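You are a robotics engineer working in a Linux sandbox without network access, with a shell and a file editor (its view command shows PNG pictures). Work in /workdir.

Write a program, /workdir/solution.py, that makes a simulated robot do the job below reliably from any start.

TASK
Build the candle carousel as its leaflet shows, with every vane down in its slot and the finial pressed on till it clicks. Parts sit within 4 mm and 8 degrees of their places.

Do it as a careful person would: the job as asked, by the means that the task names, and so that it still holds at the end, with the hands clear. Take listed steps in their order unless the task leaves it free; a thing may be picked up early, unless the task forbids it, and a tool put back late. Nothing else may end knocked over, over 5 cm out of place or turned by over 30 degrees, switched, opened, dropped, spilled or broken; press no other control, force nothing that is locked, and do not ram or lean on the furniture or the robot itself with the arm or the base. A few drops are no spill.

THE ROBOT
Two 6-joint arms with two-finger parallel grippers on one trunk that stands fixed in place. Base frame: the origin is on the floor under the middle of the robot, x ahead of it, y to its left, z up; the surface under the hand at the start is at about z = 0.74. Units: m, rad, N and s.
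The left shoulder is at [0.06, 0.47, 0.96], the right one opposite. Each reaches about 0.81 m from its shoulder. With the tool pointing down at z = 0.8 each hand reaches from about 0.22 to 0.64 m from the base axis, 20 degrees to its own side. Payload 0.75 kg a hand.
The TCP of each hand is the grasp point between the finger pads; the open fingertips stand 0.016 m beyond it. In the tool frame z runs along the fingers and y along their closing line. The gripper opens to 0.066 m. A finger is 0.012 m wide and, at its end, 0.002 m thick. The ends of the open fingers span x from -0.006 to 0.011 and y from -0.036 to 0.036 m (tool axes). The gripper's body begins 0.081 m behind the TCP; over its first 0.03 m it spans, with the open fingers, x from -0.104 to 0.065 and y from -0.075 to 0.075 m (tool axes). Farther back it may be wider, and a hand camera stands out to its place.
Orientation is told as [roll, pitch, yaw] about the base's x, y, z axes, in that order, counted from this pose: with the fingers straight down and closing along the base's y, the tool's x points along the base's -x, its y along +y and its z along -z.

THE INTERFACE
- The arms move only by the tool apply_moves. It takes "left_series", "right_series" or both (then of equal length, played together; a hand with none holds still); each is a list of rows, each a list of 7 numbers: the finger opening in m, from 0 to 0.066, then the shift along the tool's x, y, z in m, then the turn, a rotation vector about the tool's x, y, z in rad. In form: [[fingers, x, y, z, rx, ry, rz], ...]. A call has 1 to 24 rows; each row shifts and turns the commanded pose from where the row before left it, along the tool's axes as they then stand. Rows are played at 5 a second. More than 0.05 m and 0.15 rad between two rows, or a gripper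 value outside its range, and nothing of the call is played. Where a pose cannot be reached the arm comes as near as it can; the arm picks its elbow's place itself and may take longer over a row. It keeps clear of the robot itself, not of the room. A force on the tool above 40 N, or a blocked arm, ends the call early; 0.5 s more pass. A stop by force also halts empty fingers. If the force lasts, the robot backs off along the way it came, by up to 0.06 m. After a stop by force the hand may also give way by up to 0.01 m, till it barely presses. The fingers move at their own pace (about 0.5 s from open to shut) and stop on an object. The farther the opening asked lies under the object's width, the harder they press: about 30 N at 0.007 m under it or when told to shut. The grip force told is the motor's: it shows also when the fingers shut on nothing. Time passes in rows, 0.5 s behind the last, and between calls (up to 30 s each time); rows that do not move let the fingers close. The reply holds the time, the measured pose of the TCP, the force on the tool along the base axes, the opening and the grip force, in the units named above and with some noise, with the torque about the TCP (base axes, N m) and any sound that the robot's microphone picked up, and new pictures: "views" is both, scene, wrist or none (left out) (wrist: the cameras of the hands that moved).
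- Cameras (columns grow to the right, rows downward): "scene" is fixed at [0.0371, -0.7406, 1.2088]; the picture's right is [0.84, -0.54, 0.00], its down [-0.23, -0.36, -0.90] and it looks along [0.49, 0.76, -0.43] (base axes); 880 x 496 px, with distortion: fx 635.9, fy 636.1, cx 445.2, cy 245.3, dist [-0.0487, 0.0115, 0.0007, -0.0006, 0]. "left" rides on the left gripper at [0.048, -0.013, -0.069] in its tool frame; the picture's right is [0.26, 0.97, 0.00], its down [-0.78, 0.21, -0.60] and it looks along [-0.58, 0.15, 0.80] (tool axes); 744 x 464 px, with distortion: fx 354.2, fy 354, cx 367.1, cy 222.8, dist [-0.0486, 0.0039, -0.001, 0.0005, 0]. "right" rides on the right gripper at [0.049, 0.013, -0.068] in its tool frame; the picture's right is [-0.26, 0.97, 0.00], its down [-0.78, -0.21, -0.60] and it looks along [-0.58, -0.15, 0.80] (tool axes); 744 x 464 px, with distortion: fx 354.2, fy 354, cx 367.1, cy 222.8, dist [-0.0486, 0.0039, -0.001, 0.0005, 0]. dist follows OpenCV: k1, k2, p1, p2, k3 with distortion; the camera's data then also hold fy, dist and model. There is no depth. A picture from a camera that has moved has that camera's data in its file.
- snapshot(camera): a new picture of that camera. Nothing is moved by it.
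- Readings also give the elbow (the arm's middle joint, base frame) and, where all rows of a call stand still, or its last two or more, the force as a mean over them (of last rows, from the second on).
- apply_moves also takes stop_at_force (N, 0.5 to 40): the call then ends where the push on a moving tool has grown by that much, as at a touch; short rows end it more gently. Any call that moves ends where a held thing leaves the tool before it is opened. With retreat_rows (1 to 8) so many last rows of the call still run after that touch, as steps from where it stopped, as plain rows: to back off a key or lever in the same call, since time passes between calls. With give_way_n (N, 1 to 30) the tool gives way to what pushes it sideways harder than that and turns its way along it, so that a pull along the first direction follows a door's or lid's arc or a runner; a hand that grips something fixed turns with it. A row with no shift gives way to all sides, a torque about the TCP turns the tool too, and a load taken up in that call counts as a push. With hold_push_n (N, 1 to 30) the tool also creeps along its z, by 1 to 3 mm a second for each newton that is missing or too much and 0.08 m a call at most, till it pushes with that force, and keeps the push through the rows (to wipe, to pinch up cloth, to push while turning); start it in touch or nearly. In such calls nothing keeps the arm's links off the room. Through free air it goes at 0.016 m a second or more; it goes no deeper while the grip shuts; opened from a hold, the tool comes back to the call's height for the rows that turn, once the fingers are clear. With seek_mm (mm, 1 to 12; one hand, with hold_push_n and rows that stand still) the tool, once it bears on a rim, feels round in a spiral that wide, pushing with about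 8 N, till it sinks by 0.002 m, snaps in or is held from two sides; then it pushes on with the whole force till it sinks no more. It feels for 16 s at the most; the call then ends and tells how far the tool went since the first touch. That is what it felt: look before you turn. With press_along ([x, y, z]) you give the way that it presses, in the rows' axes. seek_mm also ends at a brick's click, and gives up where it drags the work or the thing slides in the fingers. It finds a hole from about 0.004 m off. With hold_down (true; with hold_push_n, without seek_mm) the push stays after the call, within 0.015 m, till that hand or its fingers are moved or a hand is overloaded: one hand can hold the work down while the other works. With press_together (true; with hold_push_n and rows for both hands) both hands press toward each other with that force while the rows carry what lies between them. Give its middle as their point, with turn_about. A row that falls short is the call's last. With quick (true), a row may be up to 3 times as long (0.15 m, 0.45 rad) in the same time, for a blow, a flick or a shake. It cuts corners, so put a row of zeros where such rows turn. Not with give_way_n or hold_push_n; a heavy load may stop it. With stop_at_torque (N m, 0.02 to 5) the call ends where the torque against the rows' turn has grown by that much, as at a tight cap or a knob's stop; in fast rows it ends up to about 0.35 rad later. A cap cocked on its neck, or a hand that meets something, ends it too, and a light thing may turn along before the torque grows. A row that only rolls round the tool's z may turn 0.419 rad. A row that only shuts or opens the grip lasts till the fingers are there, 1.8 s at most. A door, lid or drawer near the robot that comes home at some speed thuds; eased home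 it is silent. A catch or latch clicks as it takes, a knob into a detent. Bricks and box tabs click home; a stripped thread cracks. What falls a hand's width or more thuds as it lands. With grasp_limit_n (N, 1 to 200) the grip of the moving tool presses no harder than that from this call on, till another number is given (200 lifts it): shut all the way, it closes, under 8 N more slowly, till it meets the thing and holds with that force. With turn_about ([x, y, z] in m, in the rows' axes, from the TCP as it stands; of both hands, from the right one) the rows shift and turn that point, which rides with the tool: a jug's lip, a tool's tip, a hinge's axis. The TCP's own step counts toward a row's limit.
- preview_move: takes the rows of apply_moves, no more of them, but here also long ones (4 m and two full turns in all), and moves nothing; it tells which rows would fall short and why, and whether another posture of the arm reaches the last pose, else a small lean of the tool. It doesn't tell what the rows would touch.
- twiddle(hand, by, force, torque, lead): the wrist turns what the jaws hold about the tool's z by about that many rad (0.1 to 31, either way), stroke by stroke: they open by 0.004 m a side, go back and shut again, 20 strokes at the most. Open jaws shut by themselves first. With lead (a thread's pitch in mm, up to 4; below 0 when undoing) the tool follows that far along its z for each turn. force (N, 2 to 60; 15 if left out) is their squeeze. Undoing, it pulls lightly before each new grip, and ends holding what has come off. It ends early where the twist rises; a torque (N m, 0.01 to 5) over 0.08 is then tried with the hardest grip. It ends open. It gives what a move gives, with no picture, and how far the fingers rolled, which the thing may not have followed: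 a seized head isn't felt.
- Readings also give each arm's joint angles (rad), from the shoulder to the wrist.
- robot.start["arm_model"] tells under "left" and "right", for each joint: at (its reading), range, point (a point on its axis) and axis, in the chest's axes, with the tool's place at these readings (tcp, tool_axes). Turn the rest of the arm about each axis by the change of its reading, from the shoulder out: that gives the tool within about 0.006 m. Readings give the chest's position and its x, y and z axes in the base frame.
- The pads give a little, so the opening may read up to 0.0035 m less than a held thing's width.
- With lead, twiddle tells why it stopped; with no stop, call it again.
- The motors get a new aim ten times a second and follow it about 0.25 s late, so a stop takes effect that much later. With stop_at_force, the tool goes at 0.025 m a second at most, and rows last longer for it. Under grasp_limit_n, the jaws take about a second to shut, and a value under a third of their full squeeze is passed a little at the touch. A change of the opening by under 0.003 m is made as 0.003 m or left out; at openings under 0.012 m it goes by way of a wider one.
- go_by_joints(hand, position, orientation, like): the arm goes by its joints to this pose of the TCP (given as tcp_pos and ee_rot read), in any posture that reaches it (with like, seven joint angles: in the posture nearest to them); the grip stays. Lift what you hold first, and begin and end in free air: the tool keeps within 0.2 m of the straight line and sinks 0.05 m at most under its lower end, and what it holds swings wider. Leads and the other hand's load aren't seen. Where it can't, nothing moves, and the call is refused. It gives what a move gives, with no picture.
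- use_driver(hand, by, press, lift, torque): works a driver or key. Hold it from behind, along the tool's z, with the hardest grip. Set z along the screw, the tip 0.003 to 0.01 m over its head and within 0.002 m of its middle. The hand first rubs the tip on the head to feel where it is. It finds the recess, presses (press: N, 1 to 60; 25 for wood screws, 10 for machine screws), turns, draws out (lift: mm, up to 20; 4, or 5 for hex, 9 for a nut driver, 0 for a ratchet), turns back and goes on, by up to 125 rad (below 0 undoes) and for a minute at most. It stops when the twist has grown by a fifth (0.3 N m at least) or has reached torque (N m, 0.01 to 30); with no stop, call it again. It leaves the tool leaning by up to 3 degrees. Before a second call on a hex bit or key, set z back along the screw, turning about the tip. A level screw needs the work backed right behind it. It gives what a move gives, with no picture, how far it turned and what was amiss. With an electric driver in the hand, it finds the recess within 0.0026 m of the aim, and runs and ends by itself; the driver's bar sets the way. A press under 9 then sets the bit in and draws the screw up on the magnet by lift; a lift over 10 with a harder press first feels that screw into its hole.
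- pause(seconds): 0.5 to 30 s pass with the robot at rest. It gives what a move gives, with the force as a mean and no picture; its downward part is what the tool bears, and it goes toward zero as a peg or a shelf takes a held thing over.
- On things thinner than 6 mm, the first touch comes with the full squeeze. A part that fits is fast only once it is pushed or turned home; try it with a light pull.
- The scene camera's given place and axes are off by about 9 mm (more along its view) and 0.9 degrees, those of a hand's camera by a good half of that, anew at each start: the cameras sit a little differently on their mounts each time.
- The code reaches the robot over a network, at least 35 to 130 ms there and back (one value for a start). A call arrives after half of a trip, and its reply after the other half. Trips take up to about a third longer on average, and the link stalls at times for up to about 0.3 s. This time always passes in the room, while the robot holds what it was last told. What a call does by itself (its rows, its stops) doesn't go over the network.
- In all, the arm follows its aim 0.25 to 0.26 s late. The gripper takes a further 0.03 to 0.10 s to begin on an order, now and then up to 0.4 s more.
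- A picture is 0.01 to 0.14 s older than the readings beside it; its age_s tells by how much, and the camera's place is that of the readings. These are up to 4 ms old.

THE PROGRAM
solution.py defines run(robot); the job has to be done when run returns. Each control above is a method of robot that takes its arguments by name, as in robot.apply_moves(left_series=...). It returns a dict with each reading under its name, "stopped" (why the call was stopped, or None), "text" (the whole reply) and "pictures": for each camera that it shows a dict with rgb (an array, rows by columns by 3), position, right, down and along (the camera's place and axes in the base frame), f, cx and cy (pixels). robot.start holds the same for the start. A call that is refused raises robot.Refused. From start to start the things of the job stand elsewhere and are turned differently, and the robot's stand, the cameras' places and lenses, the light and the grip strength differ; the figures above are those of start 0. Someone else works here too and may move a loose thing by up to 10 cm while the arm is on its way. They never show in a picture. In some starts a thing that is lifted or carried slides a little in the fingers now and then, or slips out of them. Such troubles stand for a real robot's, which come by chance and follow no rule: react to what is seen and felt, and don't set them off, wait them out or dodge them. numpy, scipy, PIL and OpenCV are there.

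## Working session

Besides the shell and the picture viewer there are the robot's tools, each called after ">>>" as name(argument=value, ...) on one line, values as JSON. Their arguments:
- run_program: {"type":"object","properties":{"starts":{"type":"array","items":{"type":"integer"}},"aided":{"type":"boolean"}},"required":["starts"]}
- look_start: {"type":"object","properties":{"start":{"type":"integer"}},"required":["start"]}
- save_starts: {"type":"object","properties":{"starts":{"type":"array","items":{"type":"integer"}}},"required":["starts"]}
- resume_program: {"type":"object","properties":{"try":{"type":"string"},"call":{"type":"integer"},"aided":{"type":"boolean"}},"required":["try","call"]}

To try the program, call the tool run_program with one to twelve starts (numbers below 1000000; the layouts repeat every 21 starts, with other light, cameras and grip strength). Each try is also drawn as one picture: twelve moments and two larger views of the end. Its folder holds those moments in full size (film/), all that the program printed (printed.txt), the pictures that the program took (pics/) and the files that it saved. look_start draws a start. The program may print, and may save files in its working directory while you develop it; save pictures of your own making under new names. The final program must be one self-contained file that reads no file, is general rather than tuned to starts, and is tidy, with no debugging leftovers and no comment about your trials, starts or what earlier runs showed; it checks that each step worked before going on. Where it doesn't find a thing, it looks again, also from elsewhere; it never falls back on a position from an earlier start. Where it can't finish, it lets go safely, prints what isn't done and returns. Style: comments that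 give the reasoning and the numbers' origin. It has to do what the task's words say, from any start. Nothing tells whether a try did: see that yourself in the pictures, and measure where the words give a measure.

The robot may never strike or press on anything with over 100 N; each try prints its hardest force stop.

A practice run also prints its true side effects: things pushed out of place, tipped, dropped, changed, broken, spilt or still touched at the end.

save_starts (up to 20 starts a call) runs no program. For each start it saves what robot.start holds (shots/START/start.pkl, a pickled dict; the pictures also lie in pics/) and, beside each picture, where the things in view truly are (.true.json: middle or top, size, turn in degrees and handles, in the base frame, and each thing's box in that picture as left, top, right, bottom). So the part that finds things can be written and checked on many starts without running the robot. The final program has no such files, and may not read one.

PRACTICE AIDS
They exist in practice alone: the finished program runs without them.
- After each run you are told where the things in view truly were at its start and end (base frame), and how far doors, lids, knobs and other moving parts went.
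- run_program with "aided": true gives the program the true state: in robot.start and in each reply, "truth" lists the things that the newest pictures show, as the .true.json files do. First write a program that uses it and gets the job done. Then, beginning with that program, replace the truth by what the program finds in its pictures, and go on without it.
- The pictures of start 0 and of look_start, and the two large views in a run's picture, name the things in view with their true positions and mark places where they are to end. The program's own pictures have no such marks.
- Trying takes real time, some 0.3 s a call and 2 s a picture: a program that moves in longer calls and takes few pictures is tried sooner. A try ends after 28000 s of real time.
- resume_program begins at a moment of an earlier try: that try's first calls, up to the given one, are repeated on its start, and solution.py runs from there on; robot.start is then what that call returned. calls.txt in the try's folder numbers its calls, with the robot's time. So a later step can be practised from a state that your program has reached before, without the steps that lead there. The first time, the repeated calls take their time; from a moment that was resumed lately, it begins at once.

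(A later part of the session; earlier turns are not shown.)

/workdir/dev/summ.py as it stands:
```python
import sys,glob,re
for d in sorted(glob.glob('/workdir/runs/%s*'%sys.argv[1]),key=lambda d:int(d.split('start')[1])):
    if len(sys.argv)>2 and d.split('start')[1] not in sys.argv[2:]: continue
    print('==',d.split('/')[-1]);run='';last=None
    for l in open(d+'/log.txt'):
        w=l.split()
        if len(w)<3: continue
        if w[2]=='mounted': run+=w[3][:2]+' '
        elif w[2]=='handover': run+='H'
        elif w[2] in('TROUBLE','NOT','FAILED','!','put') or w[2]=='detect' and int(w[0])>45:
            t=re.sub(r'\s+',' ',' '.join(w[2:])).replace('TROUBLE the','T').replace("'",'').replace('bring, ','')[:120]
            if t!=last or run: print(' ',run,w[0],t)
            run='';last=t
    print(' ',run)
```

>>> run_program(starts=[0,5,7,9,13,14,15,16,17,18,19], aided=true)

```text
start 0: the program ran to its end; ended at 3121 s after 1368 calls; force stops 0; side effects: none; picture: runs/025_start0/film.png
truly, at the start (base frame, m): carousel platter middle [0.608, -0.32, 0.83], turned -90.0 degrees; wooden tree middle [0.75, -0.226, 0.75], turned 83.0 degrees; wooden tree middle [0.708, -0.189, 0.768], turned 179.0 degrees; wooden tree middle [0.617, -0.223, 0.776], turned -132.0 degrees; turned post middle [0.428, -0.19, 0.818], turned -90.0 degrees; turned post middle [0.428, -0.25, 0.818], turned -90.0 degrees; cross beam middle [0.363, -0.074, 0.753], turned 114.0 degrees; small taper middle [0.353, -0.19, 0.784], turned -90.0 degrees; small taper middle [0.353, -0.24, 0.784], turned -90.0 degrees; small taper middle [0.353, -0.29, 0.784], turned -90.0 degrees; small taper middle [0.353, -0.34, 0.784], turned -90.0 degrees; rotor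 hub middle [0.499, -0.356, 0.763], turned -172.0 degrees; rotor vane middle [0.414, 0.285, 0.758], turned 176.0 degrees; rotor vane middle [0.367, 0.197, 0.758], turned 0.0 degrees; rotor vane middle [0.618, 0.255, 0.759], turned 101.0 degrees; rotor vane middle [0.482, 0.163, 0.761], turned 21.0 degrees
truly, at the end (base frame, m): carousel platter middle [0.538, -0.02, 0.849], turned -91.0 degrees; wooden tree middle [0.52, -0.051, 0.801], turned -24.0 degrees; wooden tree middle [0.52, 0.012, 0.801], turned 173.0 degrees; wooden tree middle [0.574, -0.02, 0.801], turned -137.0 degrees; turned post middle [0.538, 0.062, 0.834], turned 129.0 degrees; turned post middle [0.538, -0.102, 0.834], turned -111.0 degrees; cross beam middle [0.538, -0.02, 0.894], turned 90.0 degrees; small taper middle [0.598, -0.079, 0.802], turned 41.0 degrees; small taper middle [0.597, 0.039, 0.802], turned -114.0 degrees; small taper middle [0.479, -0.08, 0.802], turned -120.0 degrees; small taper middle [0.479, 0.04, 0.802], turned 72.0 degrees; rotor hub middle [0.538, -0.02, 0.929], turned -90.0 degrees; rotor vane middle [0.538, -0.079, 0.938], turned -90.0 degrees; rotor vane middle [0.487, -0.049, 0.938], turned -150.0 degrees; rotor vane middle [0.487, 0.009, 0.939], turned 150.0 degrees; rotor vane middle [0.589, 0.009, 0.939], turned 30.0 degrees
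The carousel is built.
1368 3121 cpu 250
1368 3121 mounted 19 troubles 7

start 5: the program ran to its end; ended at 2996 s after 1274 calls; force stops 2, the hardest at 45 N; side effects: none; picture: runs/025_start5/film.png
truly, at the start (base frame, m): carousel platter middle [0.553, -0.254, 0.83], turned -30.0 degrees; wooden tree middle [0.515, -0.066, 0.776], turned -156.0 degrees; wooden tree middle [0.48, -0.128, 0.776], turned 83.0 degrees; wooden tree middle [0.615, 0.177, 0.757], turned 40.0 degrees; turned post middle [0.328, -0.09, 0.818], turned -90.0 degrees; turned post middle [0.328, -0.15, 0.818], turned -90.0 degrees; cross beam middle [0.284, 0.11, 0.753], turned 87.0 degrees; small taper middle [0.253, -0.09, 0.784], turned -90.0 degrees; small taper middle [0.253, -0.14, 0.784], turned -90.0 degrees; small taper middle [0.253, -0.19, 0.784], turned -90.0 degrees; small taper middle [0.253, -0.24, 0.784], turned -90.0 degrees; rotor hub middle [0.375, -0.284, 0.763], turned -120.0 degrees; rotor vane middle [0.358, 0.329, 0.758], turned 84.0 degrees; rotor vane middle [0.243, 0.348, 0.761], turned -68.0 degrees; rotor vane middle [0.278, 0.244, 0.759], turned 176.0 degrees; rotor vane middle [0.476, 0.383, 0.758], turned -139.0 degrees
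truly, at the end (base frame, m): carousel platter middle [0.437, 0.076, 0.849], turned 18.0 degrees; wooden tree middle [0.412, 0.049, 0.801], turned -13.0 degrees; turned post middle [0.436, -0.006, 0.834], turned -71.0 degrees; turned post middle [0.437, 0.158, 0.834], turned 138.0 degrees; cross beam middle [0.437, 0.076, 0.894], turned 90.0 degrees; small taper middle [0.377, 0.017, 0.802], turned 17.0 degrees; small taper middle [0.496, 0.135, 0.802], turned -74.0 degrees; small taper middle [0.378, 0.136, 0.802], turned 85.0 degrees; rotor hub middle [0.436, 0.076, 0.929], turned 3.0 degrees; rotor vane middle [0.405, 0.126, 0.938], turned 123.0 degrees; rotor vane middle [0.245, 0.345, 0.761], turned -68.0 degrees; rotor vane middle [0.475, 0.382, 0.758], turned -139.0 degrees; rotor vane middle [0.409, 0.024, 0.938], turned -117.0 degrees; folded yellow t-shirt middle [0.353, 0.582, 0.75], turned -91.0 degrees; folded yellow t-shirt middle [0.354, 0.59, 0.771], turned -89.0 degrees; clothespin middle [0.533, 0.51, 0.749], turned 2.0 degrees
1274 2996 FAILED RuntimeError('enough')
1274 2996 cpu 305
1274 2996 mounted 16 troubles 13

start 7: the program ran to its end; ended at 2550 s after 1081 calls; force stops 0; side effects: none; picture: runs/025_start7/film.png
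truly, at the start (base frame, m): carousel platter middle [0.569, -0.201, 0.83], turned 113.0 degrees; wooden tree middle [0.652, 0.049, 0.768], turned 62.0 degrees; wooden tree middle [0.35, -0.067, 0.776], turned 88.0 degrees; wooden tree middle [0.624, -0.097, 0.776], turned -163.0 degrees; turned post middle [0.378, -0.14, 0.818], turned -90.0 degrees; turned post middle [0.378, -0.2, 0.818], turned -90.0 degrees; cross beam middle [0.291, -0.001, 0.753], turned 89.0 degrees; small taper middle [0.303, -0.14, 0.784], turned -90.0 degrees; small taper middle [0.303, -0.19, 0.784], turned -90.0 degrees; small taper middle [0.303, -0.24, 0.784], turned -90.0 degrees; small taper middle [0.303, -0.29, 0.784], turned -90.0 degrees; rotor hub middle [0.628, -0.344, 0.762], turned 83.0 degrees; rotor vane middle [0.345, 0.337, 0.759], turned -141.0 degrees; rotor vane middle [0.344, 0.28, 0.767], turned 0.0 degrees; rotor vane middle [0.511, 0.281, 0.759], turned 171.0 degrees; rotor vane middle [0.494, 0.35, 0.767], turned 0.0 degrees
truly, at the end (base frame, m): carousel platter middle [0.488, 0.03, 0.849], turned 153.0 degrees; wooden tree middle [0.468, 0.06, 0.801], turned 3.0 degrees; wooden tree middle [0.524, 0.032, 0.801], turned 110.0 degrees; wooden tree middle [0.472, -0.002, 0.801], turned -94.0 degrees; turned post middle [0.488, -0.052, 0.834], turned -29.0 degrees; turned post middle [0.488, 0.112, 0.834], turned 130.0 degrees; cross beam middle [0.488, 0.03, 0.894], turned 90.0 degrees; small taper middle [0.548, 0.09, 0.802], turned -75.0 degrees; small taper middle [0.428, -0.03, 0.802], turned -131.0 degrees; small taper middle [0.428, 0.09, 0.802], turned 38.0 degrees; small taper middle [0.547, -0.029, 0.802], turned 153.0 degrees; rotor hub middle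 [0.488, 0.03, 0.929], turned -147.0 degrees; rotor vane middle [0.491, -0.029, 0.937], turned -87.0 degrees; rotor vane middle [0.486, 0.088, 0.939], turned 93.0 degrees; rotor vane middle [0.439, -0.002, 0.94], turned -147.0 degrees; rotor vane middle [0.582, 0.014, 0.774], turned 164.0 degrees
1081 2550 FAILED RuntimeError('enough')
1081 2550 cpu 287
1081 2550 mounted 17 troubles 13

start 9: the program ran to its end; ended at 3426 s after 1461 calls; force stops 0; side effects: cc finial is still touched; picture: runs/025_start9/film.png
truly, at the start (base frame, m): carousel platter middle [0.556, -0.296, 0.83], turned -130.0 degrees; wooden tree middle [0.63, -0.163, 0.776], turned -118.0 degrees; wooden tree middle [0.58, -0.159, 0.776], turned 82.0 degrees; wooden tree middle [0.622, -0.118, 0.776], turned -89.0 degrees; turned post middle [0.378, -0.14, 0.818], turned -90.0 degrees; turned post middle [0.378, -0.2, 0.818], turned -90.0 degrees; cross beam middle [0.337, 0.044, 0.753], turned -96.0 degrees; small taper middle [0.303, -0.14, 0.784], turned -90.0 degrees; small taper middle [0.303, -0.19, 0.784], turned -90.0 degrees; small taper middle [0.303, -0.24, 0.784], turned -90.0 degrees; small taper middle [0.303, -0.29, 0.784], turned -90.0 degrees; rotor hub middle [0.369, -0.274, 0.763], turned -62.0 degrees; rotor vane middle [0.286, 0.334, 0.761], turned -79.0 degrees; rotor vane middle [0.262, 0.203, 0.752], turned -79.0 degrees; rotor vane middle [0.39, 0.2, 0.758], turned 110.0 degrees; rotor vane middle [0.63, 0.2, 0.758], turned 74.0 degrees
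truly, at the end (base frame, m): carousel platter middle [0.483, 0.028, 0.849], turned -114.0 degrees; wooden tree middle [0.516, 0.013, 0.801], turned -141.0 degrees; wooden tree middle [0.48, 0.063, 0.801], turned -24.0 degrees; wooden tree middle [0.454, 0.007, 0.801], turned -144.0 degrees; turned post middle [0.481, -0.054, 0.834], turned -31.0 degrees; turned post middle [0.486, 0.11, 0.834], turned 121.0 degrees; cross beam middle [0.483, 0.028, 0.894], turned 88.0 degrees; small taper middle [0.545, 0.086, 0.802], turned -75.0 degrees; small taper middle [0.426, 0.089, 0.802], turned -36.0 degrees; small taper middle [0.422, -0.03, 0.802], turned -126.0 degrees; small taper middle [0.541, -0.033, 0.802], turned 149.0 degrees; rotor hub middle [0.483, 0.028, 0.929], turned -69.0 degrees; rotor vane middle [0.54, 0.021, 0.942], turned -7.0 degrees; rotor vane middle [0.518, 0.075, 0.938], turned 52.0 degrees; rotor vane middle [0.504, -0.026, 0.942], turned -69.0 degrees; rotor vane middle [0.461, 0.084, 0.938], turned 111.0 degrees
1461 3426 FAILED RuntimeError('enough')
1461 3426 cpu 323
1461 3426 mounted 18 troubles 13

start 13: the program ran to its end; ended at 2468 s after 1061 calls; force stops 0; side effects: none; picture: runs/025_start13/film.png
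truly, at the start (base frame, m): carousel platter middle [0.53, -0.217, 0.83], turned 0.0 degrees; wooden tree middle [0.471, -0.057, 0.776], turned -48.0 degrees; wooden tree middle [0.586, -0.126, 0.776], turned -57.0 degrees; wooden tree middle [0.625, -0.068, 0.776], turned 15.0 degrees; turned post middle [0.378, -0.09, 0.818], turned -90.0 degrees; turned post middle [0.378, -0.15, 0.818], turned -90.0 degrees; cross beam middle [0.313, 0.08, 0.753], turned -90.0 degrees; small taper middle [0.303, -0.09, 0.784], turned -90.0 degrees; small taper middle [0.303, -0.14, 0.784], turned -90.0 degrees; small taper middle [0.303, -0.19, 0.784], turned -90.0 degrees; small taper middle [0.303, -0.24, 0.784], turned -90.0 degrees; rotor hub middle [0.384, -0.251, 0.763], turned -55.0 degrees; rotor vane middle [0.361, 0.402, 0.758], turned 126.0 degrees; rotor vane middle [0.344, 0.33, 0.767], turned 0.0 degrees; rotor vane middle [0.265, 0.116, 0.75], turned -81.0 degrees; rotor vane middle [0.602, 0.348, 0.758], turned -111.0 degrees
truly, at the end (base frame, m): carousel platter middle [0.488, 0.08, 0.849], turned -86.0 degrees; wooden tree middle [0.524, 0.082, 0.801], turned -93.0 degrees; wooden tree middle [0.467, 0.109, 0.801], turned -113.0 degrees; wooden tree middle [0.472, 0.047, 0.801], turned 56.0 degrees; turned post middle [0.488, 0.161, 0.834], turned -67.0 degrees; turned post middle [0.488, -0.002, 0.834], turned -58.0 degrees; cross beam middle [0.488, 0.079, 0.894], turned -90.0 degrees; small taper middle [0.428, 0.139, 0.802], turned -42.0 degrees; small taper middle [0.547, 0.02, 0.802], turned 173.0 degrees; small taper middle [0.547, 0.139, 0.802], turned -108.0 degrees; small taper middle [0.428, 0.02, 0.802], turned 28.0 degrees; rotor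 hub middle [0.488, 0.08, 0.929], turned 170.0 degrees; rotor vane middle [0.43, 0.09, 0.939], turned 170.0 degrees; rotor vane middle [0.468, 0.135, 0.938], turned 110.0 degrees; rotor vane middle [0.526, 0.125, 0.938], turned 50.0 degrees; rotor vane middle [0.45, 0.035, 0.939], turned -130.0 degrees
The carousel is built.
1061 2468 cpu 268
1061 2468 mounted 19 troubles 2

start 14: the program ran to its end; ended at 2217 s after 957 calls; force stops 0; side effects: none; picture: runs/025_start14/film.png
truly, at the start (base frame, m): carousel platter middle [0.567, -0.331, 0.83], turned -89.0 degrees; wooden tree middle [0.626, -0.066, 0.757], turned 87.0 degrees; wooden tree middle [0.454, -0.164, 0.776], turned 8.0 degrees; wooden tree middle [0.38, -0.109, 0.776], turned 143.0 degrees; turned post middle [0.328, -0.14, 0.818], turned -90.0 degrees; turned post middle [0.328, -0.2, 0.818], turned -90.0 degrees; cross beam middle [0.263, 0.03, 0.753], turned -90.0 degrees; small taper middle [0.253, -0.14, 0.784], turned -90.0 degrees; small taper middle [0.253, -0.19, 0.784], turned -90.0 degrees; small taper middle [0.253, -0.24, 0.784], turned -90.0 degrees; small taper middle [0.253, -0.29, 0.784], turned -90.0 degrees; rotor hub middle [0.384, -0.224, 0.763], turned -170.0 degrees; rotor vane middle [0.239, 0.373, 0.755], turned 9.0 degrees; rotor vane middle [0.294, 0.28, 0.767], turned 0.0 degrees; rotor vane middle [0.403, 0.289, 0.76], turned 20.0 degrees; rotor vane middle [0.57, 0.272, 0.75], turned -31.0 degrees
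truly, at the end (base frame, m): carousel platter middle [0.438, 0.03, 0.849], turned -81.0 degrees; wooden tree middle [0.415, 0.058, 0.801], turned -94.0 degrees; wooden tree middle [0.425, -0.003, 0.801], turned -77.0 degrees; wooden tree middle [0.474, 0.035, 0.801], turned 82.0 degrees; turned post middle [0.438, -0.052, 0.834], turned -123.0 degrees; turned post middle [0.438, 0.112, 0.834], turned 100.0 degrees; cross beam middle [0.438, 0.03, 0.894], turned 90.0 degrees; small taper middle [0.378, -0.03, 0.802], turned -16.0 degrees; small taper middle [0.497, 0.089, 0.802], turned -87.0 degrees; small taper middle [0.379, 0.09, 0.802], turned 49.0 degrees; small taper middle [0.497, -0.029, 0.802], turned 168.0 degrees; rotor hub middle [0.438, 0.03, 0.929], turned -84.0 degrees; rotor vane middle [0.385, 0.054, 0.939], turned 156.0 degrees; rotor vane middle [0.432, 0.088, 0.939], turned 96.0 degrees; rotor vane middle [0.491, 0.006, 0.938], turned -24.0 degrees; rotor vane middle [0.444, -0.028, 0.938], turned -84.0 degrees
The carousel is built.
957 2217 cpu 308
957 2217 mounted 19 troubles 3

start 15: the program ran to its end; ended at 3844 s after 1631 calls; force stops 3, the hardest at 40 N; side effects: none; picture: runs/025_start15/film.png
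truly, at the start (base frame, m): carousel platter middle [0.494, -0.234, 0.83], turned -72.0 degrees; wooden tree middle [0.636, -0.104, 0.776], turned 67.0 degrees; wooden tree middle [0.631, 0.098, 0.776], turned -74.0 degrees; wooden tree middle [0.595, -0.174, 0.776], turned -157.0 degrees; turned post middle [0.378, -0.14, 0.818], turned -90.0 degrees; turned post middle [0.378, -0.2, 0.818], turned -90.0 degrees; cross beam middle [0.313, 0.03, 0.753], turned -90.0 degrees; small taper middle [0.303, -0.14, 0.784], turned -90.0 degrees; small taper middle [0.303, -0.19, 0.784], turned -90.0 degrees; small taper middle [0.303, -0.24, 0.784], turned -90.0 degrees; small taper middle [0.303, -0.29, 0.784], turned -90.0 degrees; rotor hub middle [0.356, -0.295, 0.763], turned -2.0 degrees; rotor vane middle [0.29, 0.31, 0.762], turned -76.0 degrees; rotor vane middle [0.395, 0.286, 0.759], turned -15.0 degrees; rotor vane middle [0.344, 0.21, 0.767], turned 0.0 degrees; rotor vane middle [0.579, 0.245, 0.758], turned 7.0 degrees
truly, at the end (base frame, m): carousel platter middle [0.484, 0.029, 0.849], turned -87.0 degrees; wooden tree middle [0.464, 0.059, 0.801], turned 12.0 degrees; wooden tree middle [0.52, 0.031, 0.801], turned -106.0 degrees; turned post middle [0.484, -0.053, 0.834], turned -28.0 degrees; turned post middle [0.483, 0.111, 0.834], turned 148.0 degrees; cross beam middle [0.483, 0.029, 0.894], turned -89.0 degrees; small taper middle [0.543, -0.03, 0.802], turned -174.0 degrees; small taper middle [0.543, 0.089, 0.802], turned -95.0 degrees; rotor hub middle [0.484, 0.029, 0.929], turned -150.0 degrees; rotor vane middle [0.433, 0.059, 0.938], turned 150.0 degrees; rotor vane middle [0.433, 0.001, 0.939], turned -150.0 degrees; rotor vane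 middle [0.484, 0.088, 0.938], turned 90.0 degrees; rotor vane middle [0.483, -0.029, 0.939], turned -90.0 degrees; rotor vane middle [0.534, 0.059, 0.938], turned 30.0 degrees; rotor vane middle [0.534, 0.0, 0.939], turned -30.0 degrees; carousel finial middle [0.418, 0.35, 0.757], turned 8.0 degrees
1631 3844 FAILED RuntimeError('enough')
1631 3844 cpu 441
1631 3844 mounted 18 troubles 13

start 16: the program ran to its end; ended at 2322 s after 1012 calls; force stops 0; side effects: none; picture: runs/025_start16/film.png
truly, at the start (base frame, m): carousel platter middle [0.623, -0.246, 0.83], turned 173.0 degrees; wooden tree middle [0.314, -0.096, 0.776], turned -155.0 degrees; wooden tree middle [0.504, -0.184, 0.776], turned -10.0 degrees; wooden tree middle [0.421, -0.131, 0.776], turned -177.0 degrees; turned post middle [0.378, -0.14, 0.818], turned -90.0 degrees; turned post middle [0.378, -0.2, 0.818], turned -90.0 degrees; cross beam middle [0.284, 0.043, 0.753], turned -110.0 degrees; small taper middle [0.303, -0.14, 0.784], turned -90.0 degrees; small taper middle [0.303, -0.19, 0.784], turned -90.0 degrees; small taper middle [0.303, -0.24, 0.784], turned -90.0 degrees; small taper middle [0.303, -0.29, 0.784], turned -90.0 degrees; rotor hub middle [0.507, -0.259, 0.763], turned 101.0 degrees; rotor vane middle [0.423, 0.333, 0.761], turned -5.0 degrees; rotor vane middle [0.288, 0.277, 0.758], turned -28.0 degrees; rotor vane middle [0.344, 0.21, 0.767], turned 0.0 degrees; rotor vane middle [0.605, 0.371, 0.752], turned -20.0 degrees
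truly, at the end (base frame, m): carousel platter middle [0.488, 0.03, 0.849], turned 158.0 degrees; wooden tree middle [0.524, 0.034, 0.801], turned -143.0 degrees; wooden tree middle [0.466, 0.058, 0.801], turned -127.0 degrees; wooden tree middle [0.474, -0.003, 0.801], turned 138.0 degrees; turned post middle [0.488, -0.052, 0.834], turned -29.0 degrees; turned post middle [0.488, 0.112, 0.834], turned 7.0 degrees; cross beam middle [0.488, 0.03, 0.894], turned -90.0 degrees; small taper middle [0.547, 0.089, 0.802], turned -73.0 degrees; small taper middle [0.548, -0.03, 0.802], turned 176.0 degrees; small taper middle [0.429, 0.089, 0.802], turned 87.0 degrees; small taper middle [0.428, -0.03, 0.802], turned -127.0 degrees; rotor hub middle [0.488, 0.03, 0.929], turned -145.0 degrees; rotor vane middle [0.44, -0.004, 0.938], turned -145.0 degrees; rotor vane middle [0.493, -0.029, 0.938], turned -84.0 degrees; rotor vane middle [0.482, 0.088, 0.939], turned 95.0 degrees; rotor vane middle [0.536, 0.063, 0.939], turned 35.0 degrees
The carousel is built.
1012 2322 cpu 245
1012 2322 mounted 19 troubles 2

start 17: the program ran to its end; ended at 2588 s after 1111 calls; force stops 0; side effects: none; picture: runs/025_start17/film.png
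truly, at the start (base frame, m): carousel platter middle [0.588, -0.395, 0.83], turned -152.0 degrees; wooden tree middle [0.629, -0.14, 0.776], turned 175.0 degrees; wooden tree middle [0.548, -0.262, 0.776], turned 54.0 degrees; wooden tree middle [0.425, -0.266, 0.776], turned -1.0 degrees; turned post middle [0.378, -0.24, 0.818], turned -90.0 degrees; turned post middle [0.378, -0.3, 0.818], turned -90.0 degrees; cross beam middle [0.313, -0.07, 0.753], turned -90.0 degrees; small taper middle [0.303, -0.24, 0.784], turned -90.0 degrees; small taper middle [0.303, -0.29, 0.784], turned -90.0 degrees; small taper middle [0.303, -0.34, 0.784], turned -90.0 degrees; small taper middle [0.303, -0.39, 0.784], turned -90.0 degrees; rotor hub middle [0.434, -0.398, 0.763], turned 145.0 degrees; rotor vane middle [0.344, 0.25, 0.767], turned 0.0 degrees; rotor vane middle [0.344, 0.18, 0.767], turned 0.0 degrees; rotor vane middle [0.298, 0.088, 0.757], turned -143.0 degrees; rotor vane middle [0.463, 0.126, 0.759], turned -9.0 degrees
truly, at the end (base frame, m): carousel platter middle [0.487, -0.07, 0.849], turned -87.0 degrees; wooden tree middle [0.523, -0.068, 0.801], turned -131.0 degrees; wooden tree middle [0.467, -0.04, 0.801], turned 115.0 degrees; wooden tree middle [0.471, -0.102, 0.801], turned -88.0 degrees; turned post middle [0.487, -0.152, 0.834], turned -172.0 degrees; turned post middle [0.487, 0.012, 0.834], turned 82.0 degrees; cross beam middle [0.487, -0.071, 0.894], turned -90.0 degrees; small taper middle [0.547, -0.011, 0.802], turned -97.0 degrees; small taper middle [0.428, -0.129, 0.802], turned -122.0 degrees; small taper middle [0.428, -0.011, 0.802], turned -106.0 degrees; rotor hub middle [0.487, -0.07, 0.929], turned -87.0 degrees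; rotor vane middle [0.536, -0.038, 0.938], turned 33.0 degrees; rotor vane middle [0.484, -0.011, 0.937], turned 93.0 degrees; rotor vane middle [0.54, -0.096, 0.939], turned -27.0 degrees; rotor vane middle [0.438, -0.101, 0.939], turned -147.0 degrees; rotor vane middle [0.435, -0.043, 0.938], turned 153.0 degrees
The carousel is built.
1111 2588 cpu 245
1111 2588 mounted 19 troubles 4

start 18: the program ran to its end; ended at 2876 s after 1273 calls; force stops 0; side effects: none; picture: runs/025_start18/film.png
truly, at the start (base frame, m): carousel platter middle [0.567, -0.275, 0.83], turned 13.0 degrees; wooden tree middle [0.658, -0.052, 0.768], turned 103.0 degrees; wooden tree middle [0.263, -0.068, 0.776], turned 174.0 degrees; wooden tree middle [0.487, -0.182, 0.776], turned 3.0 degrees; turned post middle [0.378, -0.14, 0.818], turned -90.0 degrees; turned post middle [0.378, -0.2, 0.818], turned -90.0 degrees; cross beam middle [0.291, 0.085, 0.753], turned -75.0 degrees; small taper middle [0.303, -0.14, 0.784], turned -90.0 degrees; small taper middle [0.303, -0.19, 0.784], turned -90.0 degrees; small taper middle [0.303, -0.24, 0.784], turned -90.0 degrees; small taper middle [0.303, -0.29, 0.784], turned -90.0 degrees; rotor hub middle [0.36, -0.356, 0.76], turned -13.0 degrees; rotor vane middle [0.344, 0.35, 0.767], turned 0.0 degrees; rotor vane middle [0.291, 0.274, 0.758], turned 164.0 degrees; rotor vane middle [0.344, 0.21, 0.767], turned 0.0 degrees; rotor vane middle [0.549, 0.422, 0.751], turned 14.0 degrees
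truly, at the end (base frame, m): carousel platter middle [0.488, 0.03, 0.849], turned 32.0 degrees; wooden tree middle [0.471, -0.002, 0.801], turned 144.0 degrees; wooden tree middle [0.524, 0.031, 0.801], turned -140.0 degrees; wooden tree middle [0.469, 0.06, 0.801], turned -124.0 degrees; turned post middle [0.488, 0.112, 0.834], turned -81.0 degrees; turned post middle [0.488, -0.052, 0.834], turned -122.0 degrees; cross beam middle [0.488, 0.03, 0.894], turned 90.0 degrees; small taper middle [0.429, -0.03, 0.802], turned -137.0 degrees; small taper middle [0.548, 0.089, 0.802], turned -110.0 degrees; small taper middle [0.428, 0.09, 0.802], turned 42.0 degrees; small taper middle [0.547, -0.029, 0.802], turned 151.0 degrees; rotor hub middle [0.488, 0.03, 0.929], turned 142.0 degrees; rotor vane middle [0.542, 0.051, 0.938], turned 22.0 degrees; rotor vane middle [0.534, -0.007, 0.938], turned -38.0 degrees; rotor vane middle [0.496, 0.088, 0.939], turned 82.0 degrees; rotor vane middle [0.442, 0.066, 0.939], turned 142.0 degrees
The carousel is built.
1273 2876 cpu 251
1273 2876 mounted 19 troubles 7

start 19: the program ran to its end; ended at 2811 s after 1190 calls; force stops 0; side effects: none; picture: runs/025_start19/film.png
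truly, at the start (base frame, m): carousel platter middle [0.656, -0.18, 0.83], turned -1.0 degrees; wooden tree middle [0.316, 0.015, 0.776], turned -29.0 degrees; wooden tree middle [0.483, -0.068, 0.776], turned -107.0 degrees; wooden tree middle [0.7, 0.253, 0.768], turned -161.0 degrees; turned post middle [0.428, -0.04, 0.818], turned -90.0 degrees; turned post middle [0.428, -0.1, 0.818], turned -90.0 degrees; cross beam middle [0.356, 0.172, 0.753], turned -105.0 degrees; small taper middle [0.353, -0.04, 0.784], turned -90.0 degrees; small taper middle [0.353, -0.09, 0.784], turned -90.0 degrees; small taper middle [0.353, -0.14, 0.784], turned -90.0 degrees; small taper middle [0.353, -0.19, 0.784], turned -90.0 degrees; rotor hub middle [0.506, -0.202, 0.763], turned 110.0 degrees; rotor vane middle [0.41, 0.451, 0.758], turned 132.0 degrees; rotor vane middle [0.367, 0.363, 0.758], turned -3.0 degrees; rotor vane middle [0.394, 0.31, 0.767], turned 0.0 degrees; rotor vane middle [0.544, 0.45, 0.767], turned 0.0 degrees
truly, at the end (base frame, m): carousel platter middle [0.538, 0.13, 0.849], turned 38.0 degrees; wooden tree middle [0.573, 0.135, 0.801], turned -46.0 degrees; wooden tree middle [0.525, 0.097, 0.801], turned -170.0 degrees; wooden tree middle [0.516, 0.158, 0.801], turned 134.0 degrees; turned post middle [0.538, 0.212, 0.834], turned -67.0 degrees; turned post middle [0.538, 0.048, 0.834], turned -24.0 degrees; cross beam middle [0.537, 0.13, 0.894], turned 90.0 degrees; small taper middle [0.597, 0.189, 0.802], turned -54.0 degrees; small taper middle [0.597, 0.071, 0.802], turned -59.0 degrees; small taper middle [0.479, 0.189, 0.802], turned -33.0 degrees; small taper middle [0.478, 0.071, 0.802], turned -42.0 degrees; rotor hub middle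 [0.538, 0.13, 0.929], turned -8.0 degrees; rotor vane middle [0.479, 0.138, 0.937], turned 172.0 degrees; rotor vane middle [0.501, 0.084, 0.939], turned -128.0 degrees; rotor vane middle [0.515, 0.185, 0.937], turned 112.0 degrees; rotor vane middle [0.573, 0.176, 0.938], turned 52.0 degrees
/workdir/dev/harness.py:70: RuntimeWarning: invalid value encountered in arccos
  log(' pick',part.kind.name,hand,part.T[:3,3]*1e3,'up',part.T[2,:3],'w %.1f cost %.1f tilt %.0f skew %.0f'%(grip.width[0]*1e3,grip.cost[0],np.arccos(-T[2,2])/DEG,norm(between(grip.G[0],grip.open_at[0])[3:])/DEG),'at',apply(grip.G[0],PADS)*1e3);return orig(s,part,hand,grip,T)
The carousel is built.
1190 2811 cpu 340
1190 2811 mounted 19 troubles 5
```

```bash
cd /workdir && python dev/summ.py 025 5 7 9 15 | cut -c1-210
```

```text
== 025_start5
  pl tr tr Htr po po be ta ta ta ta hu va  697 ! apply_moves stopped in row 13 (left hand): the force on the tool passed its limit at 42 N (the readings are from after
   697 TROUBLE stopped in row 13 (left hand): the force on the tool passed its limit at 42 N (the readings are from after the s
   713 detect 6 vane 0.84 [222.4 384.3 761.4] up 0.82 missing []
   816 T vane does not lie in the hand as expected [run, enter, look, track]
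  H 872 NOT mounted vane [-0.1 -2.2 1.1 -9.1 1.1 -0.8] 0.63
   872 T vane does not sit in its place [run]
  va  898 T fingers did not get the vane [take, pick, grasp]
   912 detect 6 vane 0.88 [221.8 383. 760.7] up 0.84 missing []
   926 T fingers did not get the vane [take, pick, grasp]
   946 detect 7 vane 0.88 [222.1 383.1 761.4] up 0.83 missing []
  va  997 T fingers did not get the vane [take, pick, grasp]
   1014 detect 7 vane 0.93 [221.6 382.7 760.8] up 0.83 missing []
   1032 T fingers did not get the vane [take, pick, grasp]
   1048 detect 7 vane 0.89 [221.7 382.9 761.2] up 0.83 missing []
   1066 T fingers did not get the vane [take, pick, grasp]
   1084 detect 7 vane 0.93 [221.2 382.8 762. ] up 0.83 missing []
  H 1120 T fingers did not get the vane [hand_over, grasp]
  Hva  1183 T fingers did not get the vane [take, pick, grasp]
   1201 detect 8 vane 0.87 [221.7 382.1 761.8] up 0.83 missing []
   1218 T fingers did not get the vane [take, pick, grasp]
   1234 detect 6 vane 0.86 [223.9 381. 762.5] up 0.83 missing []
   1249 T fingers did not get the vane [take, pick, grasp]
   1265 detect 7 vane 0.84 [224. 380.5 761.2] up 0.82 missing []
   1274 ! apply_moves stopped in row 13 (left hand): the force on the tool passed its limit at 45 N (the readings are from after
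   1274 TROUBLE stopped in row 13 (left hand): the force on the tool passed its limit at 45 N (the readings are from after the s
   1274 FAILED RuntimeError(enough)
  16 
== 025_start7
  pl tr tr tr po po be ta ta ta ta  516 NOT mounted hub [ 2.7 -2. -0.3 -2.4 2.4 0.5] 0.24
   516 T hub does not sit in its place [run]
  hu va H 622 T vane has slid in the fingers [run, approach]
  H 685 ! apply_moves None [heard: thud, thud]
   688 NOT mounted vane [ 4.2 -0.7 -2.7 -0.8 -1.5 1.5] 0.27
   688 T vane does not sit in its place [run]
   719 detect 11 vane 0.96 [614.3 1.4 765.5] up -0.87 missing []
  H 760 T vane has slid in the fingers [run, approach]
   770 T arm cannot follow a straight line here [run, enter, line_up, straight]
   792 NOT mounted vane [ 0.9 2.2 0.3 8.7 1.9 -1. ] 0.61
   792 T vane does not sit in its place [run]
  va va HHva Hva  1002 TROUBLE no vane can be taken to its place [bring]
   1081 FAILED RuntimeError(enough)
  17 
== 025_start9
   59 put down vane left
   86 detect 9 vane 0.93 [543.8 287.9 747.9] up 0.12 missing []
   98 put down vane left
   127 detect 10 vane 0.94 [353.5 274.9 749.4] up 0.13 missing []
  pl tr tr tr po po  462 T fingers did not get the beam [take, pick, grasp]
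   475 detect 5 beam 0.74 [338.4 61. 748.7] up 0.83 missing []
   483 T beam has shifted [take]
  be ta ta ta ta  739 T hub is not where it was [take, pick]
   755 detect 6 hub 0.98 [ 427.4 -279.1 745. ] up 1.00 missing []
  hu Hva H 994 T vane does not lie in the hand as expected [run, enter, line_up, look, track]
  H 1003 T vane does not lie in the hand as expected [hand_over, track]
   1003 put down vane right
   1025 detect 7 vane 0.95 [ 493.2 -234.9 748.8] up 0.14 missing []
  Hva  1120 NOT mounted vane [ 0. 1.3 -2. 6.7 1. 1.3] 0.62
   1120 T vane does not sit in its place [run]
  va HHva Hva  1298 TROUBLE no vane can be taken to its place [bring]
  va  1341 T finial is not where it was [take, pick]
   1357 detect 7 fini 0.75 [646.6 338.6 745.1] up 0.26 missing []
   1389 T hub is not to be seen clearly [run, enter, line_up, look]
   1397 T finial has slid in the fingers [run, approach]
   1461 T finial does not lie in the hand as expected [run, press_home, look, track]
   1461 FAILED RuntimeError(enough)
  18 
== 025_start15
  pl tr tr tr po po be ta ta ta ta hu va va  654 T vane has slid in the fingers [run, approach]
  Hva HHva  801 ! apply_moves stopped in row 1 (left hand): the force on the tool passed its limit at 40 N (the readings are from after 
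   801 TROUBLE stopped in row 1 (left hand): the force on the tool passed its limit at 40 N (the readings are from after the st
   803 ! apply_moves stopped in row 8 (left hand): the held thing left the tool; the commanded pose is now the measured one [st
   822 detect 8 missing [vane]
   854 detect 22 missing [vane]
   1010 detect 84 missing [vane]
  H 1054 T vane has slid in the fingers [run, approach]
  va  1078 detect 0 missing [vane]
   1249 detect 69 vane 0.74 [395. 41.6 768.9] up -0.14 missing []
  Hva  1325 T fingers did not get the finial [take, pick, grasp]
   1344 detect 8 fini 0.88 [420.3 329.1 751.1] up 0.13 missing []
   1362 T fingers did not get the finial [take, pick, grasp]
   1380 detect 7 fini 0.85 [420.4 329.4 751. ] up 0.12 missing []
   1398 T fingers did not get the finial [take, pick, grasp]
   1411 detect 5 fini 0.77 [421.7 329.4 751.7] up 0.10 missing []
   1418 ! apply_moves stopped in row 10 (left hand): the force on the tool passed its limit at 40 N (the readings are from after
   1418 TROUBLE stopped in row 10 (left hand): the force on the tool passed its limit at 40 N (the readings are from after the s
   1440 detect 8 fini 0.83 [422.3 329.3 751.3] up 0.09 missing []
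   1458 T fingers did not get the finial [take, pick, grasp]
   1474 detect 7 fini 0.80 [422. 329.1 751.5] up 0.10 missing []
   1493 T fingers did not get the finial [take, pick, grasp]
   1514 detect 8 fini 0.87 [416.9 328.5 751.2] up 0.13 missing []
   1531 T fingers did not get the finial [take, pick, grasp]
   1551 detect 8 fini 0.89 [417.5 328.4 751.4] up 0.12 missing []
   1560 ! apply_moves stopped in row 13 (left hand): the force on the tool passed its limit at 40 N (the readings are from after
   1560 TROUBLE stopped in row 13 (left hand): the force on the tool passed its limit at 40 N (the readings are from after the s
   1584 detect 9 fini 0.84 [417.6 328.5 751.3] up 0.12 missing []
   1597 T fingers did not get the finial [take, pick, grasp]
   1617 detect 8 fini 0.85 [417.9 328.3 751.2] up 0.13 missing []
   1631 T fingers did not get the finial [take, pick, grasp]
   1631 FAILED RuntimeError(enough)
  18 
```

```bash
cd /workdir && awk '$1>=680 && $1<=700 || $1>=884 && $1<=930 || $1>=985 && $1<=1035 || $1>=1265' runs/025_start5/log.txt | cut -c1-220 | grep -v "^ *[0-9]* *[0-9]* *fit" | head -70
```

```text
 682 1532    straight l [0.6 0.5 1.3] F [ 17.  -18.7   9.2] o 5.8
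 685 1534    fingers l 15.0->14.8 0.1
 686 1537    straight l [-0.6 -0.5  1.5] F [-3.4  2.9 -2.8] o 14.8
 688 1537  mounted vane [ 0.4 -0.2  0.8  0.1  3.2  0.3] 0.84
 688 1537  pick vane left [222.  384.7 760.7] up [-0.1 -0.6  0.8] w 6.2 cost 1.0 tilt 35 skew 0 at [ 2.5  0.  10. ]
 691 1547    fingers l 14.2->14.8 0.1
 697 1560    ! apply_moves stopped in row 13 (left hand): the force on the tool passed its limit at 42 N (the readings are from after the stop); the commanded pose is now the measured one []
 697 1560  forget vane [239.5 346.8 762.1]
 697 1560   TROUBLE stopped in row 13 (left hand): the force on the tool passed its limit at 42 N (the readings are from after the stop); the commanded pose is now the measured one ['bring', 'take', 'pick', 'grasp', 'str
 884 2048  mounted vane [ 0.5 -0.   0.6  0.1  3.4 -0.1] 0.93
 884 2048  pick vane left [222.4 384.3 761.4] up [-0.  -0.6  0.8] w 6.2 cost 0.6 tilt 35 skew 0 at [ 2.5  0.  12.5]
 887 2061    fingers l 14.2->14.8 0.0
 892 2071    straight l [4.1 2.  3.9] F [ 5.8  6.2 19.8] o 13.3
 896 2082    settle l 4 5.77 [3.6 1.4 4.3]
 897 2083    fingers l 14.2->13.9 0.1
 898 2086    straight l [-0.4 -0.2 -0.9] F [-0.3  0.  -3.1] o 14.8
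 898 2086  forget vane [240.  346.1 761.9]
 898 2086   TROUBLE the fingers did not get the vane ['bring', 'take', 'pick', 'grasp']
 912 2118  detect 6 vane 0.88 [221.8 383.  760.7] up 0.84 missing []
 912 2118  pick vane left [221.8 383.  760.7] up [-0.1 -0.5  0.8] w 6.2 cost 1.2 tilt 41 skew 0 at [ 3.3  0.  12.3]
 913 2126    fingers l 14.2->14.8 0.2
 918 2137    straight l [ 3.8 -1.   4.1] F [ 5.5 -2.1 11.5] o 13.6
 923 2150    settle l 5 5.71 [ 3.4 -1.2  4.5]
 924 2151    fingers l 14.2->14.2 0.0
 926 2155    straight l [ 0.6 -0.1  1.8] F [ 3.  -0.8 -0.8] o 14.8
 926 2155  forget vane [242.1 344.  763.6]
 926 2155   TROUBLE the fingers did not get the vane ['bring', 'take', 'pick', 'grasp']
 988 2286    straight l [3.7 1.2 5.5] F [ 3.1  8.7 25.3] o 13.0
 994 2300    settle l 6 6.74 [3.6 0.7 5.7]
 995 2301    fingers l 14.2->13.3 0.0
 997 2305    straight l [ 0.4 -0.4 -0.5] F [-3.7  0.  -0.7] o 15.1
 997 2305  forget vane [239.5 346.1 762.2]
 997 2305   TROUBLE the fingers did not get the vane ['bring', 'take', 'pick', 'grasp']
1014 2346  detect 7 vane 0.93 [221.6 382.7 760.8] up 0.83 missing []
1014 2346  pick vane left [221.6 382.7 760.8] up [-0.  -0.6  0.8] w 6.2 cost 5.5 tilt 34 skew 0 at [ 5.1  0.  10. ]
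1017 2361    fingers l 14.2->15.1 0.0
1022 2371    settle l 1 1.08 [ 0.2 -0.8  0.5]
1023 2374    straight l [5.7 2.  6.1] F [ 1.9  9.5 22.4] o 13.6
1029 2389    settle l 6 8.13 [5.3 1.1 6.1]
1030 2390    fingers l 14.2->13.9 0.0
1032 2394    straight l [-0.5 -0.4  0.3] F [ 5.7 -0.5 -1.4] o 15.1
1032 2394  forget vane [239.4 346.  762.3]
1032 2394   TROUBLE the fingers did not get the vane ['bring', 'take', 'pick', 'grasp']
1265 2967  detect 7 vane 0.84 [224.  380.5 761.2] up 0.82 missing []
1265 2967  pick vane left [224.  380.5 761.2] up [-0.  -0.6  0.8] w 6.2 cost 4.1 tilt 36 skew 0 at [ 4.9  0.  10. ]
1268 2982    fingers l 14.2->15.1 0.0
1274 2996    ! apply_moves stopped in row 13 (left hand): the force on the tool passed its limit at 45 N (the readings are from after the stop); the commanded pose is now the measured one []
1274 2996  forget vane [242.3 343.4 762.4]
1274 2996   TROUBLE stopped in row 13 (left hand): the force on the tool passed its limit at 45 N (the readings are from after the stop); the commanded pose is now the measured one ['bring', 'take', 'pick', 'grasp', 'str
1274 2996 Traceback (most recent call last):
  File "/workdir/dev/harness.py", line 43, in <lambda>
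    orig=getattr(cls,name);setattr(cls,name,lambda self,*a,**k:f(orig,self,*a,**k))
                                                               ~^^^^^^^^^^^^^^^^^^
  File "/workdir/dev/harness.py", line 109, in _
    orig(s,paths,**k)
    ~~~~^^^^^^^^^^^^^
  File "/workdir/dev/sol.py", line 1390, in follow
    self.play(aims)
    ~~~~~~~~~^^^^^^
  File "/workdir/dev/sol.py", line 1378, in play
    raise Trouble(fault)
sol.Trouble: stopped in row 13 (left hand): the force on the tool passed its limit at 45 N (the readings are from after the stop); the commanded pose is now the measured one
During handling of the above exception, another exception occurred:
Traceback (most recent call last):
  File "solution.py", line 7, in f
    job.build();job.finish()
    ~~~~~~~~~^^
  File "/workdir/dev/sol.py", line 2722, in build
    self.recover(trouble)
    ~~~~~~~~~~~~^^^^^^^^^
```

```bash
cd /workdir && cat dev/showm.py | head -30; ls runs/025_start5/film; cat dev/t_all.py
```

```text
from harness import *
from tools import overlay,sheet
def loadm(run,n): return undump('/workdir/runs/%s/m_%04d.pkl'%(run,n))
if __name__=='__main__':
    run=sys.argv[1];ims=[];lab=[];full='f' in sys.argv
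    for n in [int(a) for a in sys.argv[2:] if a.isdigit()]:
        views,bodies,things,T,b0,sp=loadm(run,n)
        if len(bodies)>1:
            P=[b.pose(views[0].stances) for b in bodies];print(n,mm(between(P[1],P[0])))
        for v in views:
            b=bodies[0];c=v.project(apply(b.pose(v.stances),np.array([[0,0,0.]])))[0].astype(int);c=np.clip(c,(150,110),(594,354))
            ims.append(overlay(v,bodies,T,1 if full else 2.3,box=[0,0,744,464] if full else [c[0]-150,c[1]-110,c[0]+150,c[1]+110],gain=1.4));lab.append('%d %s'%(n,v.hand))
    sheet(ims,2,labels=lab)
00_0s.png
01_61s.png
02_166s.png
03_270s.png
04_430s.png
05_665s.png
06_1028s.png
07_1267s.png
08_1565s.png
09_1935s.png
10_2515s.png
11_2996s.png
from harness import *
from tools import overlay,sheet
run,n=sys.argv[1],int(sys.argv[2])
views,things,P,least=undump('/workdir/runs/%s/d_%04d.pkl'%(run,n))
c=np.array(list(map(float,sys.argv[3:6])))*MM
print([(b.kind.name[:6],(b.middle*1e3).round().astype(int).tolist(),round(float(b.match),2)) for b in things if b.kind.name[:4] in ('vane','fini')])
V=sorted(views,key=lambda v:-(v.contains(v.project(c+circle(130,0,n=12)*MM),0).mean()-.5*abs(norm(v.T[:3,3]-c)-.28)))[:4]
sheet([overlay(v,[b for b in things if not b.hand],{},1,box=[0,0,744,464]) for v in V],2)
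```

```bash
cd /workdir && ./py dev/showm.py 025_start5 890 891 1020 1021 f; ls v/a.png; ls runs/025_start5/m_08[89]* runs/025_start5/m_102*
```

```text
runs/025_start5/m_0884.pkl
runs/025_start5/m_0889.pkl
runs/025_start5/m_0891.pkl
runs/025_start5/m_1021.pklTraceback (most recent call last):
  File "/workdir/dev/showm.py", line 7, in <module>
    views,bodies,things,T,b0,sp=loadm(run,n)
                                ~~~~~^^^^^^^
  File "/workdir/dev/showm.py", line 3, in loadm
    def loadm(run,n): return undump('/workdir/runs/%s/m_%04d.pkl'%(run,n))
                             ~~~~~~^^^^^^^^^^^^^^^^^^^^^^^^^^^^^^^^^^^^^^^
  File "/workdir/dev/harness.py", line 134, in undump
    o=_und(f,robot);return upgrade(o) if isinstance(o,Job) else o
  File "/workdir/dev/harness.py", line 27, in undump
    return U(open(f,'rb')).load()
             ~~~~^^^^^^^^
FileNotFoundError: [Errno 2] No such file or directory: '/workdir/runs/025_start5/m_0890.pkl'
ls: cannot access 'v/a.png': No such file or directory
```

```bash
cd /workdir && ./py dev/showm.py 025_start5 889 891 f
```

```text
(no output)
```

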